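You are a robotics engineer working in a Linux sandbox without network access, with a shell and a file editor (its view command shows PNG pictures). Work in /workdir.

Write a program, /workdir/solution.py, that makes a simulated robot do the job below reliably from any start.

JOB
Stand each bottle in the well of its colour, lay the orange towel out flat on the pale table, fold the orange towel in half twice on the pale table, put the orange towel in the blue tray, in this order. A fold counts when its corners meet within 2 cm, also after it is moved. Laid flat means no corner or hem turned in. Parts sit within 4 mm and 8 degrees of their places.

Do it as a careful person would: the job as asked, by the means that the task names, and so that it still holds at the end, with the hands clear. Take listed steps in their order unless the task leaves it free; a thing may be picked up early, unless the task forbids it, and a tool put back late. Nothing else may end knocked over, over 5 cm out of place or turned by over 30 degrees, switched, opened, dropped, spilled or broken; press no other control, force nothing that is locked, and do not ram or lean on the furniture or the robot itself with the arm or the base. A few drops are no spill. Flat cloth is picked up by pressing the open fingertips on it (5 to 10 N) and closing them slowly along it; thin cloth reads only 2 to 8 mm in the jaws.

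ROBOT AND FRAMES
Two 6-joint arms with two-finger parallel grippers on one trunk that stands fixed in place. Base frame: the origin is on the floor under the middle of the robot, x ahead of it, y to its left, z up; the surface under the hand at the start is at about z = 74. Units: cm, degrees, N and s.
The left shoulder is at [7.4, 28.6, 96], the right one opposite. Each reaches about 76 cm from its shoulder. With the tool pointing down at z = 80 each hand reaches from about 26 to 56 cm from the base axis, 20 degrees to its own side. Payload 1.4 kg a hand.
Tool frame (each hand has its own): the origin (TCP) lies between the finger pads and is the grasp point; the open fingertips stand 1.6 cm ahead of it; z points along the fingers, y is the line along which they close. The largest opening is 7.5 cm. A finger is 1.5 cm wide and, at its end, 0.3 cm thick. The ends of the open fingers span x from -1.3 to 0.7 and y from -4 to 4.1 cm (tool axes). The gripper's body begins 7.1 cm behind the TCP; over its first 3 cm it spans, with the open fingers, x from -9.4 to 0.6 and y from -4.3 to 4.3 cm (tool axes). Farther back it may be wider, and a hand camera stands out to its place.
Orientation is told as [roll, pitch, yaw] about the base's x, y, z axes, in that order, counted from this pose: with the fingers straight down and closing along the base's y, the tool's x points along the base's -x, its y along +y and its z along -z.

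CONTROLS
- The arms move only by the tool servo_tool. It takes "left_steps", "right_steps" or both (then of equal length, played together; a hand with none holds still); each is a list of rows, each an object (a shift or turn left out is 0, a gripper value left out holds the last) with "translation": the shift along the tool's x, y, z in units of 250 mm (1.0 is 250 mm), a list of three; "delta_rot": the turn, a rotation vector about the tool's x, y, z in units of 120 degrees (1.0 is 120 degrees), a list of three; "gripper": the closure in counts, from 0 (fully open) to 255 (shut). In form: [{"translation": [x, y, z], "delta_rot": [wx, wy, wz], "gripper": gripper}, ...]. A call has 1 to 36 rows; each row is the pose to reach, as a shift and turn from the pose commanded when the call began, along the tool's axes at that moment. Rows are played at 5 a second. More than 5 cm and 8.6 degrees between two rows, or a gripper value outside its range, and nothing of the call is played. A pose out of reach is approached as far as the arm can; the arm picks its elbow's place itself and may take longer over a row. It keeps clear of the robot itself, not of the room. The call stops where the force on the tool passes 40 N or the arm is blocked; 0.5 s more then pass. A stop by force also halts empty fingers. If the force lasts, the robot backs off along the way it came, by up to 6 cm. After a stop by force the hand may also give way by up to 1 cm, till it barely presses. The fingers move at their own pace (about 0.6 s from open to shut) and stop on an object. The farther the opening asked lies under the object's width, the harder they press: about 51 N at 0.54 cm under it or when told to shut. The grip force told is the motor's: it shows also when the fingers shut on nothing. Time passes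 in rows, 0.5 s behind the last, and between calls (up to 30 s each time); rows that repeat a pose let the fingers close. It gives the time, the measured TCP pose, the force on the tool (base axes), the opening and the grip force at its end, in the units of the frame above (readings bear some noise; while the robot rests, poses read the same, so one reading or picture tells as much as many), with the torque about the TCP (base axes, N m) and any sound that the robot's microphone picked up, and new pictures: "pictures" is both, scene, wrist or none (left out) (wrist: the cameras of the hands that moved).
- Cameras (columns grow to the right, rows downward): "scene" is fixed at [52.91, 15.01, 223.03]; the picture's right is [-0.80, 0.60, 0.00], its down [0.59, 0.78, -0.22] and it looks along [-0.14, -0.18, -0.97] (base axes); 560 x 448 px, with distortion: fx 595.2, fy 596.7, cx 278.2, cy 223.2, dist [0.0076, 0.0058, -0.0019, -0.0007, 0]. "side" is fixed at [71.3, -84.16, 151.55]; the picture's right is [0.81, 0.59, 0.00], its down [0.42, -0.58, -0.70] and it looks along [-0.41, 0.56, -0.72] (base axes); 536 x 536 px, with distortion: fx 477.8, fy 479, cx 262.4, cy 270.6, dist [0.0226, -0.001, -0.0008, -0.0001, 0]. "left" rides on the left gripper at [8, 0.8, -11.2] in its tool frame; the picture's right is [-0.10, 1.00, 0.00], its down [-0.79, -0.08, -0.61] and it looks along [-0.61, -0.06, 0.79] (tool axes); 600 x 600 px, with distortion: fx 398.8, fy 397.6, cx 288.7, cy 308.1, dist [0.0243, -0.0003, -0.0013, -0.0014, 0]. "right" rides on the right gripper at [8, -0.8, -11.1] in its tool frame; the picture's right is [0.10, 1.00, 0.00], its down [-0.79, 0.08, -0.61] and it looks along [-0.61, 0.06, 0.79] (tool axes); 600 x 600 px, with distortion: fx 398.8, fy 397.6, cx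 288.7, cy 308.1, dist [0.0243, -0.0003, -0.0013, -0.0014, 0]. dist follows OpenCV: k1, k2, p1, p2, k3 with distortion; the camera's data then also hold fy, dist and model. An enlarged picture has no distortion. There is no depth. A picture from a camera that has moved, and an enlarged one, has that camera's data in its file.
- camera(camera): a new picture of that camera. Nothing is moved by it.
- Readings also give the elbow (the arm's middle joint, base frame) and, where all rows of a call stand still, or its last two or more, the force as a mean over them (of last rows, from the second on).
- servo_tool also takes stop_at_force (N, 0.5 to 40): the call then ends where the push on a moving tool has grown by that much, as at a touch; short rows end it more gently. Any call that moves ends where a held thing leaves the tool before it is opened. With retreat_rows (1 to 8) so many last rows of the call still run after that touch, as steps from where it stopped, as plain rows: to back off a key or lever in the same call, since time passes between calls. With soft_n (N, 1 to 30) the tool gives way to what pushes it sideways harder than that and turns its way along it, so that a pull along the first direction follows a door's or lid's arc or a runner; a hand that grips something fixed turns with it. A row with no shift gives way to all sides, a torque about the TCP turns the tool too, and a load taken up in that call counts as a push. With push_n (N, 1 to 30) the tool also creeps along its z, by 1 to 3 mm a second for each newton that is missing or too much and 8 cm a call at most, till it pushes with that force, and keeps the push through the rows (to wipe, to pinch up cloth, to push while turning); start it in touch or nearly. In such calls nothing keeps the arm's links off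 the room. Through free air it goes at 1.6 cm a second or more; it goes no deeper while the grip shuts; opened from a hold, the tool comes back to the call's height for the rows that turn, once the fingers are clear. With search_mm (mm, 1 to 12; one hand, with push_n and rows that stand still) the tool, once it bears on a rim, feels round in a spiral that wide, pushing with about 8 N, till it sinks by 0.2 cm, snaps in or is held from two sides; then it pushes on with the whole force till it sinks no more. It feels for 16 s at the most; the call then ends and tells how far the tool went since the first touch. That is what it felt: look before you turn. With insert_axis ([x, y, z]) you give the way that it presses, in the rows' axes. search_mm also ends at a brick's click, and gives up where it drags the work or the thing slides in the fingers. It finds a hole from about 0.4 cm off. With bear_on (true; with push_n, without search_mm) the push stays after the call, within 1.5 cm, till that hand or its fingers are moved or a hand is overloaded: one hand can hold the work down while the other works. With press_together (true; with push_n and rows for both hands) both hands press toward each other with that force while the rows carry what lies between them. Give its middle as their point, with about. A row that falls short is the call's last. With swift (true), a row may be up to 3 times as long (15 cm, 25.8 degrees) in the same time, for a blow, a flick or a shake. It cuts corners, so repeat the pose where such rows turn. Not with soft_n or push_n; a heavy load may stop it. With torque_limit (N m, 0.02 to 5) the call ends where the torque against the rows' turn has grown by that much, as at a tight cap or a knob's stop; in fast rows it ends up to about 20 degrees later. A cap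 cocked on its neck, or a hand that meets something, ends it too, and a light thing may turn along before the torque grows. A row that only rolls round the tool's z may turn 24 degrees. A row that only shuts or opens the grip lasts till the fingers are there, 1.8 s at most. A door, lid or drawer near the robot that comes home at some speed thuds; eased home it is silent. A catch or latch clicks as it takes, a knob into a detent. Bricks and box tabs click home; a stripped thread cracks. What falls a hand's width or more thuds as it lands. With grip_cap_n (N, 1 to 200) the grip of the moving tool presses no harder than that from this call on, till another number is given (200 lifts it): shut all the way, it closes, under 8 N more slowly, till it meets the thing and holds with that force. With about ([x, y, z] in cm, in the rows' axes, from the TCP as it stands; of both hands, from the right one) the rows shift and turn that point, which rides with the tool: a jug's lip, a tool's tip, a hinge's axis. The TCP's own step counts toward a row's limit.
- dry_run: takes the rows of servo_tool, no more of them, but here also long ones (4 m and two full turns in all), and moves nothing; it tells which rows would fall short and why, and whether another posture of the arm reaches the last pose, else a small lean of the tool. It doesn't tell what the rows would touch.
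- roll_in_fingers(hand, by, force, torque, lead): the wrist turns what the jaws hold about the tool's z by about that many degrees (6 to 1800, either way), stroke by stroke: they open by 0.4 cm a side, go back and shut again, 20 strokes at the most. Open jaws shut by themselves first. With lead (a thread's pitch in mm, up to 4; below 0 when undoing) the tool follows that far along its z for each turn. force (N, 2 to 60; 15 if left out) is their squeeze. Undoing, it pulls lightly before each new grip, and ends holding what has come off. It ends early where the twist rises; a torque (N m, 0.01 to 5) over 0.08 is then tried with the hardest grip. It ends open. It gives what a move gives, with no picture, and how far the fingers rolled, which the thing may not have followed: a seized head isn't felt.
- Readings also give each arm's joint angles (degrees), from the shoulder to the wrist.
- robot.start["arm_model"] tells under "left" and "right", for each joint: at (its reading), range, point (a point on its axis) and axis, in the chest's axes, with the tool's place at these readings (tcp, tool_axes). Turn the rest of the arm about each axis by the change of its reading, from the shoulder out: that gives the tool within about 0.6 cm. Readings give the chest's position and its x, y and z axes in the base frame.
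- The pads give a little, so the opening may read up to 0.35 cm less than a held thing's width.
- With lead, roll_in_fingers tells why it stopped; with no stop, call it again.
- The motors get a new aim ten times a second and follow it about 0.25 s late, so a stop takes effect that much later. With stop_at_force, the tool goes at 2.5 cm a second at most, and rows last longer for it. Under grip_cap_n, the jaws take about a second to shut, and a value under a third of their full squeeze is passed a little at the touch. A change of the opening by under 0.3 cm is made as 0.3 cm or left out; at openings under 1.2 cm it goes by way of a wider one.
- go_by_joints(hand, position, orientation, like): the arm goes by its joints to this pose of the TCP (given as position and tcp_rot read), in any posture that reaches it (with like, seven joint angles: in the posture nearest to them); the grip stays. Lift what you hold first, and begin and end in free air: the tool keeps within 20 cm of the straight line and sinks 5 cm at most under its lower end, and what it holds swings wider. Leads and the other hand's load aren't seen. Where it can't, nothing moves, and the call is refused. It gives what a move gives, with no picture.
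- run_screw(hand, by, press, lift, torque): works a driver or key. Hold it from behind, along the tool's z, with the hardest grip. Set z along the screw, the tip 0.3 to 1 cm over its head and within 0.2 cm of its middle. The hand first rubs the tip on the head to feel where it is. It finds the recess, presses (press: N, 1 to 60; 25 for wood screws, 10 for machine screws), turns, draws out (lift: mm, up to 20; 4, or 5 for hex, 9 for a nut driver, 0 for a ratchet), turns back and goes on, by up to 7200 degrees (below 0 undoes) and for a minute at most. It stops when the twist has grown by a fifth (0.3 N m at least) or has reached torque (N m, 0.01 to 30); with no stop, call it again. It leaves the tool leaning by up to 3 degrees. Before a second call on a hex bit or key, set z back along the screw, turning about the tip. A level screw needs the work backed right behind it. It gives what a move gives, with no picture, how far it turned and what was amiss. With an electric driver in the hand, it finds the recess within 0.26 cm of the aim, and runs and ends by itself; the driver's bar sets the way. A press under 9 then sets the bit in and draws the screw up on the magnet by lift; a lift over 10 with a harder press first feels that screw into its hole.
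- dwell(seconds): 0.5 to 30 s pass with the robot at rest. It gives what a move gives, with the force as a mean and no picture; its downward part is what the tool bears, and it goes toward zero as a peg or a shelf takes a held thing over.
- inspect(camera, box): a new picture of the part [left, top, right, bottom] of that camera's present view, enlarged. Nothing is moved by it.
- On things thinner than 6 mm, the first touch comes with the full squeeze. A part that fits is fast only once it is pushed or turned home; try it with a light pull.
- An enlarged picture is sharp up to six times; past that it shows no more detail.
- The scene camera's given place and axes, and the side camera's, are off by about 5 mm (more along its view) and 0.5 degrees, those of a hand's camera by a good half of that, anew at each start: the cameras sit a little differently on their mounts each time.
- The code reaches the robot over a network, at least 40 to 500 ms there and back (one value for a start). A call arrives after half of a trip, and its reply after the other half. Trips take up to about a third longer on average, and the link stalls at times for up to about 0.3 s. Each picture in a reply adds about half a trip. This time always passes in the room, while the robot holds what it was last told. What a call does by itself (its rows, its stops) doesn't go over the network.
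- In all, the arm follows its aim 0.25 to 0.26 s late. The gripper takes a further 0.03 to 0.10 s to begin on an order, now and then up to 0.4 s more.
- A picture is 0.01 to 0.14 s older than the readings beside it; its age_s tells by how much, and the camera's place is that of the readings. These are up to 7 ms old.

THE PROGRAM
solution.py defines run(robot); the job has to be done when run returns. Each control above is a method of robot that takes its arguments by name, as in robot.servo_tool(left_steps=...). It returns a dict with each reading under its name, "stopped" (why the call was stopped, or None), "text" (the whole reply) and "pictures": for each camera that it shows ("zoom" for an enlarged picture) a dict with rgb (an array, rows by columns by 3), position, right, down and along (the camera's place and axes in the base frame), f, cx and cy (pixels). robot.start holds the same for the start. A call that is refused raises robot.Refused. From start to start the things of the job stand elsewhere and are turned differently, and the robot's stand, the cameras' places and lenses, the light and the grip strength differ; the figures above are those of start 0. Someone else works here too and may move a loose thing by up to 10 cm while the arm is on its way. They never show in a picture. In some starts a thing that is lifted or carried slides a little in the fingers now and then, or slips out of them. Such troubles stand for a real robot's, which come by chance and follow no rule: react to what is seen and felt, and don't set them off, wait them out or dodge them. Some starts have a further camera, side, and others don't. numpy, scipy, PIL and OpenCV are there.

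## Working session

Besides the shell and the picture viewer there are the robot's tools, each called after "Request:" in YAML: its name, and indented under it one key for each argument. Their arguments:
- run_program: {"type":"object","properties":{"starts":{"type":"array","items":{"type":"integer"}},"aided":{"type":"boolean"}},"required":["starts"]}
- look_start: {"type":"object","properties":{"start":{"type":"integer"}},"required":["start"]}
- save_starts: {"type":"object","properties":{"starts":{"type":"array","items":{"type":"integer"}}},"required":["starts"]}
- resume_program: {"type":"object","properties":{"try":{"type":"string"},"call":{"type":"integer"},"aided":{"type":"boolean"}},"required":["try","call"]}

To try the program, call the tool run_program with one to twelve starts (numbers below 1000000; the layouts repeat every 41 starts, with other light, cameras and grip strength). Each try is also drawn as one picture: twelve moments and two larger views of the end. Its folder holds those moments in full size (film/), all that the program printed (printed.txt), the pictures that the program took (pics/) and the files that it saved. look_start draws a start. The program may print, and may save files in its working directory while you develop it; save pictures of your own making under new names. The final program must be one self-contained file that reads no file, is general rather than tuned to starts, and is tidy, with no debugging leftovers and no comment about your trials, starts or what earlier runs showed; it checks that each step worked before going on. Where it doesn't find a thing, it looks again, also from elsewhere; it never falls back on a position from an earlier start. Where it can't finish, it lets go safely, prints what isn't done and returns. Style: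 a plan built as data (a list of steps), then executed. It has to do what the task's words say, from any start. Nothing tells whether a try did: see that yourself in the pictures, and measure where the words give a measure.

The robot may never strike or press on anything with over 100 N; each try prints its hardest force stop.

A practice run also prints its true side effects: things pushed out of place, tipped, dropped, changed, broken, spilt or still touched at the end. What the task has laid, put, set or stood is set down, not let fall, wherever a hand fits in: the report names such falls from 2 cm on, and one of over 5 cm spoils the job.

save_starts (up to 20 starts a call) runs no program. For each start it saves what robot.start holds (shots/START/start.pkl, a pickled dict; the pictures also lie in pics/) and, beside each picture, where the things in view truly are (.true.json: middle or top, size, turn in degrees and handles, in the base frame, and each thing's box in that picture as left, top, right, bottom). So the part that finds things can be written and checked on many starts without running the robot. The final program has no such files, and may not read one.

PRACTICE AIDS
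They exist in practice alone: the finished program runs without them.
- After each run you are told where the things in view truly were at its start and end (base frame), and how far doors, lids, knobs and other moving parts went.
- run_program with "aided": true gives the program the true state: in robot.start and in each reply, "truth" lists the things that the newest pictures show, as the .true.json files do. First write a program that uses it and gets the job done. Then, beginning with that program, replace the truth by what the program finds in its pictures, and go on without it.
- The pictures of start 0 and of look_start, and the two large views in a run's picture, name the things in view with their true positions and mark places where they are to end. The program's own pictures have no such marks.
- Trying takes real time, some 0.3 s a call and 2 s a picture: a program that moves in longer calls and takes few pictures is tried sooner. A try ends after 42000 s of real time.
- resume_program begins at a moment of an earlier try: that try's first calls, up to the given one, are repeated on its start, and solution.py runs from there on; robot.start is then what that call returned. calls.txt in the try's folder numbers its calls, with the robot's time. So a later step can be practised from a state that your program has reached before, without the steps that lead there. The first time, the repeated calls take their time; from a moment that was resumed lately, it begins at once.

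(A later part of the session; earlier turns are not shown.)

```bash
cd /workdir && sed -n 326,512p src/p8_towel.py
```

```text
def take_short_edge(rig, room, lane, unfolding):
    """Go from corner to corner of the crumpled towel, up to a short edge; gives the yaws and span.

    The hand that came second leads the next time, since its side of the towel hangs out best.
    """
    spot = placed(lane, [5, 12 * HANDS[room.lead], 0])
    tips = tips_near(room.towel, spot, 9) + list(room.towel.points[::30])
    # With both fingertips on the cloth, a pinch takes the top layer alone and so undoes folds.
    high, yaw = take_tip(rig, room, lane, [room.lead, opposite(room.lead)], tips, 7.2 if unfolding else 4.3)
    mishaps = 0
    for _ in range(7):
        low = room.lead = opposite(high)
        dbg_cap()  #dbg
        yaws = {high: yaw, low: CAUGHT}
        try:
            hang(rig, room, lane, high, yaw)
            catch_lowest(rig, room, low)
            diagonal = hand_span(rig) > 43.5
            tip_over(rig, room, lane, yaws, high)
            if not diagonal:
                high, yaw = low, CAUGHT
                high, yaw = trail_corner(rig, room, lane, low)
                continue
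            yaws[low] = exchange_corner(rig, room, lane, yaws, low)
            span = stretch(rig, room, lane, yaws)
            if 20.5 < span < 31.5:
                return yaws, span
        except Trouble:
            dbg("MISHAP", sys.exc_info()[1])  #dbg
            mishaps += 1
            if mishaps > 2 or high not in holding(rig):
                raise
    raise Trouble("no short edge of the towel came to hand")


def shake_out(rig, room, lane, yaws, span):
    """Lay the hanging towel away from the robot, so that its free end lies open."""
    for speed, rest, places in LAYING_AWAY:
        carry(rig, [station(yaws, lane, *place, span, 0, 60) for place in places], room.obstacles(),
              speed=speed, rest=rest)
    let_go(rig, dict.fromkeys(yaws, -lane.R[:, 0]), room.obstacles())


def hand_span(rig):
    return norm(rig.arms["left"].tip - rig.arms["right"].tip)


def lift_edge(rig, room, lane, corners):
    """Lift the towel by the corners of its near edge; gives the hands' yaws, and their span when taut."""
    line, pinches, then = edge_between(*corners), {}, {}
    for (hand, side), corner in zip(HANDS.items(), corners):
        anchor = corner + line.R @ [3.5, -2.7 * side, LAYER]
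        pinches[hand] = Pinch(anchor, bearing(line.R[:, 0]) - side * SPLAY, 5.8, 1.5)
        end = Pose(placed(lane, local(line, anchor) + 3 * UP), lane.R)
        then[hand] = joined(end, inverted(Pose(anchor, line.R)))
    poses, pinned = take_corners(rig, room, corners, pinches, then, 6)
    yaws = {hand: yaw_to_cloth(pinches[hand], poses[hand]) for hand in HANDS}
    span = TOWEL_WIDTH + 0.8 - (corners[0] - pinned["left"] + pinned["right"] - corners[1]) @ line.R[:, 1]
    carry(rig, [station(yaws, line, 4, 9, span, -SPLAY, 30), station(yaws, line, 8, 28, span, -SPLAY / 2, 45)],
          room.obstacles(), speed=16)
    return yaws, span


def draw_out(rig, room, lane, yaws, span):
    """Set the hanging towel's free end down far away, and draw the rest back to the robot."""
    over, obstacles = partial(station, yaws, lane), room.obstacles()
    reach = next(ahead for ahead in np.arange(52, 0, -0.5) if all(
        norm((placed(lane, [ahead, side * span / 2, 0]) - shoulder(hand))[:2]) < HIGH_REACH
        for hand, side in HANDS.items()))
    carry(rig, [over(26, 47, span, 0, 60), over(reach, 45.5, span, 0, 60)], obstacles, speed=16, rest=4)
    carry(rig, [over(reach - back, height, span, 0, 60) for back, height in ((0, 43.3), (3, 41.3), (7, 38.5))],
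          obstacles, speed=6)
    carry(rig, [over(reach - 19, 27, span, -10, 45), over(max(reach - 30, 11), 16, span, -20, 30),
                over(6.5, 7, span, -SPLAY, 20), over(0.5, 1.6, span, -SPLAY, 15)],
          obstacles + [PLATE_BERTH._replace(rounding=3.8)], speed=11)
    dbg_hold(rig)  #dbg
    let_go(rig, {hand: -lane.R @ heading(-side * SPLAY) for hand, side in HANDS.items()},
           obstacles, (0.7, 1.8))


def flatten_towel(rig, room):
    """Hanging free opens one end of the towel, so it is laid out one way and then the other."""
    lane, edge = plan_lane(room.obstacles())[1], room.laid != "folded" and open_edge(room.towel)
    room.tries["edge"] += 1
    if edge and room.tries["edge"] == 2:
        slide_towel(rig, room, edge_between(*edge), [0], [6],
                    [((5, aside), (5, -aside)) for aside in (11, 9)])
        survey_towel(rig, room)
        return
    if edge and room.tries["edge"] < 5:
        yaws, span = lift_edge(rig, room, lane, edge)
        lay_out = draw_out if room.laid is shake_out else shake_out
    else:
        unfolding, room.laid = room.laid == "folded", None
        yaws, span = take_short_edge(rig, room, lane, unfolding)
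        lay_out = shake_out
    room.laid, room.tries["edge"] = lay_out, 0
    lay_out(rig, room, lane, yaws, span)
    dbg("LAID", lay_out.__name__)  #dbg
    survey_towel(rig, room)


def lies_flat(room):
    sharp = [corner for corner in find_corners(room.towel) if corner.flaw < 8]
    return len(sharp) == 4 and has_size(room, WHOLE_WIDTH, WHOLE_LENGTH, 1.2)


# ---------------------------------------------------------------- folding and putting away

WHOLE_LENGTH, WHOLE_WIDTH = (43.5, 46.2), (27.8, 31.6)
HALF_LENGTH, HALF_WIDTH = (20.2, 23.8), (12.5, 16.5)

# Speed, rest and places (ahead, height, lean) that lay the towel down when it hangs by its middle.
# The hands lean so far that the bend under them makes up for the bend at the table.
LEAN = (70, 70)
def laying_back(): return [(12, 4, [(39, 23, LEAN)]), (6, 0, [(37, 21.8, LEAN), (24, 15.3, LEAN)]),
               (12, 0, [(16, 7, 40), (10, 2, 25)])]


def plan_slide(rig, obstacles, now, goal, spots):
    """The cost and the hands' ways for sliding the towel by two spots on it."""
    twist = wrapped(bearing(goal.R[:, 0]) - bearing(now.R[:, 0]))
    yaw, lean, later = combinations(range(-180, 180, 15), *[range(-30, 31, 15)] * 2)[..., None]
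    shares = np.linspace(0, 1, 7)
    frames = Pose(now.p + np.minimum(2 * shares[:, None], 1) * (goal.p - now.p),
                  turn("z", shares * twist) @ now.R)
    R = attitude(yaw + shares * twist, lean + shares * (later - lean))
    ways = {hand: tip_pose(frames.p + frames.R @ at_height(spot, 2 * LAYER), R)
            for hand, spot in zip(HANDS, spots)}
    return best_pair(ways, {
        hand: (np.hypot(lean, later)[:, 0] / 30) ** 2
        + awkwardness(rig, hand, way, obstacles, 6.0).max(1)
        + awkwardness(rig, hand, aloft(chosen(way, np.s_[:, 0])), obstacles, 6.0)
        for hand, way in ways.items()})


def slide_towel(rig, room, now, twists, places, holds):
    """Press open fingers on the towel and slide it, with the first of these choices that will do."""
    obstacles = room.obstacles()
    lane = plan_lane(obstacles)[1]
    for twist, ahead, spots in itertools.product(twists, places, holds):
        goal = Pose(placed(lane, [ahead, 0, 0]), lane.R @ turn("z", twist))
        cost, ways = plan_slide(rig, obstacles, now, goal, spots)
        dbg("slide", spots, twist, cost, {h: (yaw_of(w.R)[[0, -1]], w.R[[0, -1], 2, 0]) for h, w in ways.items()})  #dbg
        if np.isfinite(cost):
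            break
    else:
        raise Trouble("the towel cannot be slid from where it lies")
    hover(rig, {hand: chosen(way, 0) for hand, way in ways.items()}, obstacles, 6.0)
    rig.travel({hand: [chosen(way, 0)] for hand, way in ways.items()}, speed=8, loaded=True)
    rig.travel({hand: [chosen(way, k) for k in (0, 0, 0, *range(len(way.p)))]
                for hand, way in ways.items()}, speed=5, push_n=2)
    rig.move({hand: [shifted(arm.aim, 2.5 * UP)] for hand, arm in rig.arms.items()})


def turn_towel(rig, room):
    """Slide the halved towel round, so that its hems lie to the right."""
    sheet = fit_sheet(room.towel)
    facing = bearing(sheet.pose.R[:, 0]) - 90 * (sheet.sides[0] < sheet.sides[1])
    slide_towel(rig, room, frame(sheet.pose.p, facing), (-92, -80), (18.5, 15.5),
                [((-7.5, aside), (7.5, -aside)) for aside in (10.5, 7.5)])
    survey_towel(rig, room, 2 * LAYER)


def plan_middle(rig, room, lane):
    """The cost, the ends of the line where the crease is to be, and the pinches and poses there."""
    corners, (ahead, height, lean) = fit_sheet(room.towel).corners, laying_back()[-1][2][-1]
    # The far hem hung free, and so lies straightest.
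    sides = corners[:2] - corners[[3, 2]]
    ends = corners[[3, 2]] + np.maximum(norm(sides) / 2, 22.6)[:, None] * unit(sides)
    line, aside = edge_between(*ends), norm(ends[0] - ends[1]) / 2 - 2
    pinches = {hand: Pinch(placed(line, [2.5, side * aside, LAYER]), bearing(line.R[:, 0]), 5.0, 0, 0)
               for hand, side in HANDS.items()}
    goal = Pose(placed(lane, [ahead, 0, height]), lane.R @ turn("y", -lean))
    cost, poses = plan_pinches(rig, pinches, room.obstacles(), 0.5,
                               dict.fromkeys(HANDS, joined(goal, inverted(line))))
    dbg("plan middle", cost, line.p, {h: (yaw_of(p.R).round(), p.R[:, 2]) for h, p in poses.items()})  #dbg
    return cost, ends, pinches, poses


def take_middle(rig, room, lane):
    """Pinch up both ends of the towel's middle line; gives the hands' yaws and that line."""
    if plan_middle(rig, room, lane)[0] > 16:
        slide_towel(rig, room, fit_sheet(room.towel).pose, [0], [16],
                    [((-back, 9.5), (-back, -9.5)) for back in (13.5, 9)])
        survey_towel(rig, room)
```

```bash
cd /workdir && cat src/p7_cloth.py && cat src/p6_towel_see.py
```

```text
# ---------------------------------------------------------------- handling cloth

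EMPTY_JAWS = 0.03
SPLAY = 36.0
TILTS = combinations(*[range(-105, 106, 15)] * 3).T
TILTS = TILTS[norm(TILTS) <= 106]
PLATE_BERTH = OWN_BODY[0]._replace(rounding=1.5)

# One finger pins the cloth at the anchor. The other starts outside it, lower by the tilt, and
# sweeps along the bearing inward. Without drift, both sweep toward each other.
Pinch = namedtuple("Pinch", "anchor inward opening tilt drift", defaults=[1])


def best_pair(poses, costs):
    """The least cost for one or both hands, and the pose or row of poses that each takes for it."""
    if len(poses) == 1:
        (hand, total), = costs.items()
        return total.min(), {hand: chosen(poses[hand], total.argmin())}
    few = {hand: np.argsort(costs[hand])[:90] for hand in HANDS}
    (left, radii), (right, _) = (arm_balls(hand, chosen(poses[hand], few[hand]), HAND_ROOM)
                                 for hand in HANDS)
    gap = norm(left[:, None, ..., :7, None, :] - right[..., None, :7, :]) - radii[:7, None] - radii[:7]
    total = (costs["left"][few["left"], None] + costs["right"][few["right"]]
             + tightness(gap.reshape(*gap.shape[:2], -1).min(-1)))
    picks = np.unravel_index(total.argmin(), total.shape)
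    return total.min(), {hand: chosen(poses[hand], few[hand][k]) for hand, k in zip(HANDS, picks)}


def to_inner_finger(pinch, R):
    return R[..., 1] * np.sign(R[..., 1] @ heading(pinch.inward))[..., None]


def closed_to(pinch, pose, width):
    """The pose at which jaws that have closed to this width keep to the anchor and to the table."""
    drift = pinch.drift * (pinch.opening - width) / 2
    return shifted(pose, drift * to_inner_finger(pinch, pose.R) * [1, 1, -1])


def plan_pinches(rig, pinches, obstacles, freedom, then=None, yaws=(90, -90), leans=range(-36, 43, 6),
                 play=20):
    """The cost and the hands' poses for their pinches.

    freedom tells how far the jaws may turn. then gives each hand a motion that is to follow, and
    play how far they may turn during that.
    """
    off, flip, lean = combinations(freedom * np.arange(-2, 3) / 1.5, yaws, leans)
    poses, costs, obstacles = {}, {}, obstacles + [PLATE_BERTH]
    for hand, pinch in pinches.items():
        R = (attitude(pinch.inward + flip + off, 0, -np.sign(flip) * pinch.tilt)
             @ turn_by(np.outer(lean, [0, -1, 0])))
        tips = pinch.anchor - pinch.opening / 2 * to_inner_finger(pinch, R)
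        # A leaning finger stands on one corner of its end.
        tips += 0.5 * R[..., 0] * np.clip(3 * R[:, 2:, 0], -1, 1)
        poses[hand] = low = tip_pose(tips, R)
        other = rig.arms[opposite(hand)].aim if len(pinches) == 1 else None
        costs[hand] = (off / freedom) ** 2 + (lean / 25) ** 2 + sum(
            awkwardness(rig, hand, shifted(low, z * UP), obstacles, pinch.opening, other) / 2
            for z in (0, 7, TRAVEL_Z - pinch.anchor[2]))
        if then:
            later = awkwardness(rig, hand, joined(then[hand], low), obstacles)
            change = np.hypot(np.subtract.outer(off + flip, off + flip), np.subtract.outer(lean, lean))
            costs[hand] += np.minimum((later + (change / play) ** 2).min(1), 30)
    return best_pair(poses, costs)


def hover(rig, poses, obstacles, opening):
    """Bring open hands a little over their poses, from above."""
    approach(rig, {hand: aloft(pose) for hand, pose in poses.items()}, obstacles, opening=opening)
    rig.travel({hand: [shifted(pose, z * UP) for z in (7, 5)] for hand, pose in poses.items()})


def gather(rig, pinches, poses):
    """Press open fingertips on the cloth, and close them along it."""
    opening = pinches[next(iter(poses))].opening
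    widths = np.r_[[opening] * 4, np.arange(opening, 1.2, -0.5), 0]
    # Rows in which a hand stands still would each wait for the fingers.
    ways = {hand: [shifted(closed_to(pinches[hand], pose, width), 0.12 * (1 - k % 2) * pose.R[:, 0])
                   for k, width in enumerate(widths)] for hand, pose in poses.items()}
    down = unit(sum(-UP @ pose.R for pose in poses.values()))
    if rig.move(ways, opening=widths, push_n=6, insert_axis=down.tolist()):
        rig.set_jaws(poses, 0.0, push_n=6, insert_axis=down.tolist())


def pinch_cloth(rig, pinches, poses, together=False):
    """Pinch cloth up from above; gives the point of it that each hand pinned."""
    rig.travel({hand: [shifted(pose, z * UP) for z in (2.5, 1, 0)] for hand, pose in poses.items()},
               loaded=True)
    for group in [poses] if together else [{hand: pose} for hand, pose in poses.items()]:
        gather(rig, pinches, group)
    pinned = {hand: rig.arms[hand].tip for hand in poses}
    rig.travel({hand: [Pose(rig.arms[hand].pose.p + 3.5 * UP, pose.R)]
                for hand, pose in poses.items()}, speed=8)
    check_hold(rig, poses)
    return pinned


def holding(rig):
    return [hand for hand, arm in rig.arms.items() if EMPTY_JAWS < arm.opening < 3]


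def check_hold(rig, hands):
    for hand in hands:
        if hand not in holding(rig):
            raise Trouble(f"the {hand} hand holds no cloth")


def pursue(rig, ways, **options):
    """Lead hands through their waypoints, going on where a pose between two of them falls short."""
    hand = next(iter(ways))
    for _ in range(4):
        path = stacked([rig.arms[hand].aim] + ways[hand]).p
        stopped = rig.move(ways, **options)
        if stopped != OUT_OF_REACH:
            break
        away = norm(path - rig.arms[hand].pose.p)
        passed = np.argmin(away[:-1] + away[1:] - norm(np.diff(path, axis=0)))
        ways = {name: way[passed:] for name, way in ways.items()}
    return stopped


def carry(rig, stations, obstacles, pitching=0.5, **options):
    """Lead held cloth through stations.

    A station is ({hand: the fingertip's place with the tool's axes}, how far these may turn).
    pitching is what a turn about the line between the hands costs, as against other turns.
    """
    poses = {hand: arm.aim for hand, arm in rig.arms.items()}
    ways, obstacles = {hand: [] for hand in stations[0][0]}, obstacles + [PLATE_BERTH]
    for tips, freedom in stations:
        between = unit(tips["left"].p - tips["right"].p) if len(tips) > 1 else np.zeros(3)
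        tilts = TILTS @ turn("z", -bearing(between))
        turned = (norm(tilts) ** 2 + (pitching - 1) * (tilts @ between) ** 2) / freedom ** 2
        choices, costs = {}, {}
        for hand, tip in tips.items():
            choices[hand] = tip_pose(tip.p, turn_by(tilts) @ tip.R)
            motion = norm(inverse(hand, choices[hand]) - inverse(hand, poses[hand]))
            other = None if len(tips) > 1 else poses[opposite(hand)]
            costs[hand] = (turned + (motion / 120) ** 2
                           + awkwardness(rig, hand, choices[hand], obstacles, other=other))
        cost, best = best_pair(choices, costs)
        dbg("  carry", [(h[0], tips[h].p, turn_vector(best[h].R @ tips[h].R.T).round()) for h in tips], cost)  #dbg
        if np.isinf(cost):
            raise Trouble("the cloth cannot be carried there")
        poses.update(best)
        for hand in tips:
            ways[hand].append(best[hand])
    stopped = pursue(rig, ways, loaded=len(ways) > 1, **options)
    if stopped and (stopped == OUT_OF_REACH or "stop_at_force" not in options):
        raise Trouble(stopped)
    check_hold(rig, ways)


def station(yaws, line, ahead, height, span, splay, freedom, lean=0.0):
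    """Hands over a line on the table; splay turns their jaws toward the corners' diagonals.

    ahead, height, splay and lean are for both hands alike, or pairs for the left and the right one.
    """
    rows = np.transpose(np.broadcast_arrays(ahead, [span / 2, -span / 2], height, splay, lean))
    return {hand: Pose(placed(line, row[:3]),
                       line.R @ turn("y", -row[4]) @ attitude(yaws[hand] + HANDS[hand] * row[3]))
            for hand, row in zip(HANDS, rows) if hand in yaws}, freedom


def paired(hand, own, other):
    """A hand's own value and the other hand's, as a pair for the left and the right one."""
    return (own, other) if hand == "left" else (other, own)


def yaw_to_cloth(pinch, pose):
    return 90 * np.sign(wrapped(yaw_of(pose.R) - pinch.inward))


def let_go(rig, outward, obstacles, dabs=()):
    """Open the jaws with the inner fingers at rest, and leave each the way that its hem points.

    On their way these fingers dab the hem down, at the given distances.
    """
    aims, widths = {hand: rig.arms[hand].aim for hand in outward}, np.arange(1.5, 5.6)

    def leg(hand, width, along, rise):
        aim = aims[hand]
        drift = aim.R[:, 1] * np.sign(aim.R[:, 1] @ outward[hand])
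        pose = shifted(aim, drift * (width - 0.5) / 2 + along * outward[hand] + rise * UP)
        lowest = placed(pose, FINGERTIP)[2] - abs(drift[2]) * width / 2
        return shifted(pose, max(TABLE_Z + 0.9 - lowest, 0) * UP)

    def room_along(hand, way):
        return min(clearance(hand, stacked(way), obstacles + [PLATE_BERTH], widths[-1]).min(), 0.3)

    rig.move({hand: [leg(hand, w, 0, 0) for w in widths] for hand in aims}, opening=widths, loaded=True)
    # A hem that is to be dabbed at its very end is first left free to spring open.
    path = [(0, 2.2), (dabs[0] - 1, 1)] if dabs and dabs[0] > 1 else []
    path += [(at + 0.2 * k, rise) for at in dabs for k, rise in enumerate((0.2, -1.1, -1.1, 0.3))]
    path += [(dabs[-1] + 1, 2), (dabs[-1] + 1.2, 4)] if dabs else [(0.6, 0.3), (1, 2), (1.5, 4)]
    rig.move({hand: max(([leg(hand, widths[-1], share * along, rise) for along, rise in path]
                         for share in (1, 0.5, 0)), key=partial(room_along, hand)) for hand in aims},
             speed=8, loaded=True)
    raise_hands(rig, obstacles, outward)


# ---------------------------------------------------------------- seeing the towel

TOWEL_LENGTH, TOWEL_WIDTH, LAYER = 44.8, 29.8, 0.6
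# Points of the outline, anticlockwise and a quarter of a cm apart, and which of them are truly
# the towel's edge rather than that of the picture or of an arm.
Outline = namedtuple("Outline", "points sure")
# inward halves the corner; flaw is near 0 where it is square and sharp, with straight sides.
Corner = namedtuple("Corner", "point inward angle flaw")
# Corners and sides run anticlockwise from the near left; ragged is the outline's distance from them.
Sheet = namedtuple("Sheet", "pose corners sides ragged")


def find_towel(view, hidden, height=LAYER):
    """The towel's outline in a view; hidden tells which points of the table cannot be seen."""
    orange = coloured(view, "orange")
    parts = patches(morph(mask_from_above(view, orange, TABLE), cv2.MORPH_OPEN, 3), 900)
    if not parts:
        raise Trouble("the orange towel is not in sight")
    extent = TABLE.point(np.argwhere(parts[0]))
    grid = Grid(extent.min(0) - 5, extent.max(0) + 5, 0.08)
    mask = morph(mask_from_above(view, orange, grid, TABLE_Z + 0.7 * height), cv2.MORPH_OPEN, 2)
    contours = cv2.findContours(mask.astype(np.uint8), cv2.RETR_EXTERNAL, cv2.CHAIN_APPROX_NONE)[0]
    points = smoothed(grid.point(max(contours, key=cv2.contourArea)[:, 0, ::-1]), 2)
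    along = np.r_[0, np.cumsum(norm(np.diff(points, axis=0)))]
    points = np.stack([np.interp(np.arange(0, along[-1], 0.25), along, v) for v in points.T], -1)
    beside = points + 0.7 * unit(np.cross(np.roll(points, -2, 0) - np.roll(points, 2, 0), UP))
    on_wood = minimum_filter1d(sample(wooden(view), view.pixel(beside)), 7, mode="wrap") > 0.9
    return Outline(points, view.shows(points, 4) & (on_wood | ~hidden(points)))


def smoothed(loop, sigma):
    return gaussian_filter1d(loop, sigma, axis=0, mode="wrap")


def area_within(points):
    return np.cross(points, np.roll(points, -1, 0))[:, 2].sum() / 2


def find_corners(outline):
    """All places where the outline juts out."""
    loop = smoothed(outline.points, 1.2)
    near, middle, far = (np.array([np.roll(loop, -k, 0), np.roll(loop, k, 0)]) for k in (4, 10, 16))
    sides = unit(far - near)
    angle = (bearing(sides[1]) - bearing(sides[0])) % 360
    bent = norm(np.cross(middle - near, sides)).sum(0)
    blunt = norm(np.cross(outline.points - near, sides)).sum(0)
    flaw = ((angle - 88) / 15) ** 2 + (bent / 0.2) ** 2 + (np.maximum(blunt - 0.25, 0) / 0.3) ** 2
    jut = (bearing(middle[1] - loop) - bearing(middle[0] - loop)) % 360
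    peaks = ((jut == minimum_filter1d(jut, 21, mode="wrap")) & (jut < 155)
             & minimum_filter1d(outline.sure, 17, mode="wrap"))
    inward = unit(np.cross(UP, middle[0] - middle[1]))
    return [Corner(outline.points[k], inward[k], angle[k], flaw[k]) for k in np.flatnonzero(peaks)]


def sight_lowest(view):
    """The line of sight to the lowest point of the hanging towel, if that is in view."""
    mask = morph(coloured(view, "orange"), cv2.MORPH_OPEN, 3)
    for part in patches(mask, 1500):
        rays = unit(view.ray(np.argwhere(part)[:, ::-1]))
        if rays[:, 2].max() > 0.4:
            dbg_lowest(view, mask, unit(rays[rays[:, 2] < rays[:, 2].min() + 0.015].mean(0)))  #dbg
            return view.pose.p, unit(rays[rays[:, 2] < rays[:, 2].min() + 0.015].mean(0))
    return None


def crossing(sights, guess):
    """The point nearest to lines of sight, and by how much they miss it; guess settles what they leave open."""
    def misses(point):
        return np.array([np.cross(point - eye, ray) for eye, ray in sights])

    point = least_squares(lambda point: np.append(misses(point), 0.06 * (point - guess)[:2]), guess).x
    return point, norm(misses(point)).max()


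def edge_between(left, right):
    """A frame in the middle of an edge, with its y toward the left end."""
    return frame(at_height((left + right) / 2, TABLE_Z), bearing(left - right) - 90)


def fit_sheet(outline):
    """The four-sided figure that is nearest to an outline."""
    facing = (cv2.minAreaRect(outline.points[:, :2].astype(np.float32))[2] + 45) % 90 - 45
    corners = outline.points[(outline.points @ heading(facing + 135 + 90 * np.arange(4)).T).argmax(0)]
    sides = np.roll(corners, -1, 0) - corners
    inside = np.cross(unit(sides), outline.points[:, None] - corners)[..., 2].min(1)
    facing = bearing(sides[1] - sides[3] + np.cross(UP, sides[0] - sides[2]))
    return Sheet(frame(corners.mean(0), facing), corners, norm(sides), abs(inside).max())


def find_far_edge(outline, near, width):
    """The frame of the edge that stays on the table while the one at near is lifted."""
    points = outline.points[outline.sure]
    points = points[local(near, points)[:, 0] > 12]
    if len(points) < 40:
        raise Trouble("the towel's far edge is not in sight")
    guess = Pose(placed(near, [np.percentile(local(near, points)[:, 0], 85), 0, 0]), near.R)
    points = points[local(guess, points)[:, 0] > -9]
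    spread = np.array([5, 2, 0, 0, 0, 8])

    def misses(values):
        seen = local(moved(guess, values * spread), points)
        return np.r_[np.maximum(seen[:, 0], abs(seen[:, 1]) - width / 2) / 0.3, values]

    return moved(guess, spread * least_squares(misses, np.zeros(6), loss="soft_l1").x)
```

```bash
cd /workdir && awk '/^def tray_walls/,0' src_bak060/p8_towel.py
```

```text
def tray_walls(tray):
    length, width, height = TRAY_SIZE
    return [slab(shifted(tray, tray.R @ [x * length / 2, y * width / 2, 0]),
                 np.array([abs(y) * length, abs(x) * width, height]) + 0.2)
            for x, y in ((1, 0), (-1, 0), (0, 1), (0, -1))]


def take_spine(rig, room, spine):
    """Nip the folded towel's second crease like a book's spine; gives the hand's yaw to it.

    A deeper bite would take in more of the upper half than of the lower, and drag it askew.
    """
    hand, obstacles, widths = "right", room.obstacles(), np.r_[np.arange(6.5, 1.2, -0.5), 0]
    pinch = Pinch(placed(spine, [2.0, -0.5, 5.8]), bearing(spine.R[:, 0]), widths[0], 56.0)
    later = Pose(spine.p + [0, -15, 5], turn("yz", [pinch.tilt, 60]))
    cost, poses = plan_pinches(rig, {hand: pinch}, obstacles, 4, {hand: joined(later, inverted(spine))})
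    dbg("spine", cost, yaw_of(poses[hand].R), poses[hand].R[:, 2])  #dbg
    if np.isinf(cost):
        raise Trouble("the folded towel is out of reach")
    hover(rig, poses, obstacles, pinch.opening)
    confirm_towel(rig, room, hand, spine.p + 3.5 * UP)
    descend(rig, hand, poses[hand], 0.2)
    aim = rig.arms[hand].aim
    rig.move({hand: [closed_to(pinch, aim, max(width, 1)) for width in widths]}, opening=widths)
    check_hold(rig, [hand])
    dbg_hold(rig)  #dbg
    return yaw_to_cloth(pinch, aim)


def put_in_tray(rig, room):
    """Tow the folded towel over the tray's rim by its spine: hanging free would fan out its corners."""
    corners = fit_sheet(room.towel).corners
    spine = max((edge_between(corners[k - 1], corners[k]) for k in range(4)),
                key=lambda edge: edge.R[:, 0] @ heading(room.packet_facing))
    yaw = take_spine(rig, room, spine)
    middle = Pose(placed(spine, [7.3, 0, 0]), spine.R)

    def towed(line, ahead, height, tilt):
        R = line.R @ attitude(yaw, 0, -np.sign(yaw) * tilt)
        return {"right": Pose(placed(line, [ahead - 5.8, -0.5, height]), R)}, 12

    for _ in range(3):
        tray = room.tray
        goal = frame(tray.p, 90 + 0.65 * bearing(tray.R[:, 0]))
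        way, twist = placed(goal, [25, 0, 0]) - middle.p, turn_vector(goal.R @ middle.R.T)
        # The towel is pulled as early in its turn as can be, and pushed as late.
        frames = [Pose(middle.p + np.minimum(share * way, share ** 2 * way),
                       turn_by(share * twist) @ middle.R) for share in np.linspace(0, 1, 5)]
        room.packet_facing, middle = 60, frames[-1]
        carry(rig, [towed(line, 0, 2.6, 20) for line in frames], room.obstacles(), speed=5)
        survey_tray(rig, room)
        if norm(room.tray.p - tray.p) < 2:
            break
    obstacles, room.packet_facing = room.obstacles(but=["tray"]) + tray_walls(room.tray), 90
    carry(rig, [towed(goal, *place) for place in ((21.3, 9, 10), (15, 9.5, 6), (9, 8.5, 6))],
          obstacles, speed=7)
    dbg_side(rig, 18)  #dbg
    carry(rig, [towed(goal, *place) for place in ((3.5, 6.5, 6), (0, 2.6, 10))], obstacles, speed=7)
    dbg_side(rig, 18)  #dbg
    rig.set_jaws(["right"], [1.5, 2.5, 3.5, 4.5])
    survey_towel(rig, room, 4 * LAYER)
```

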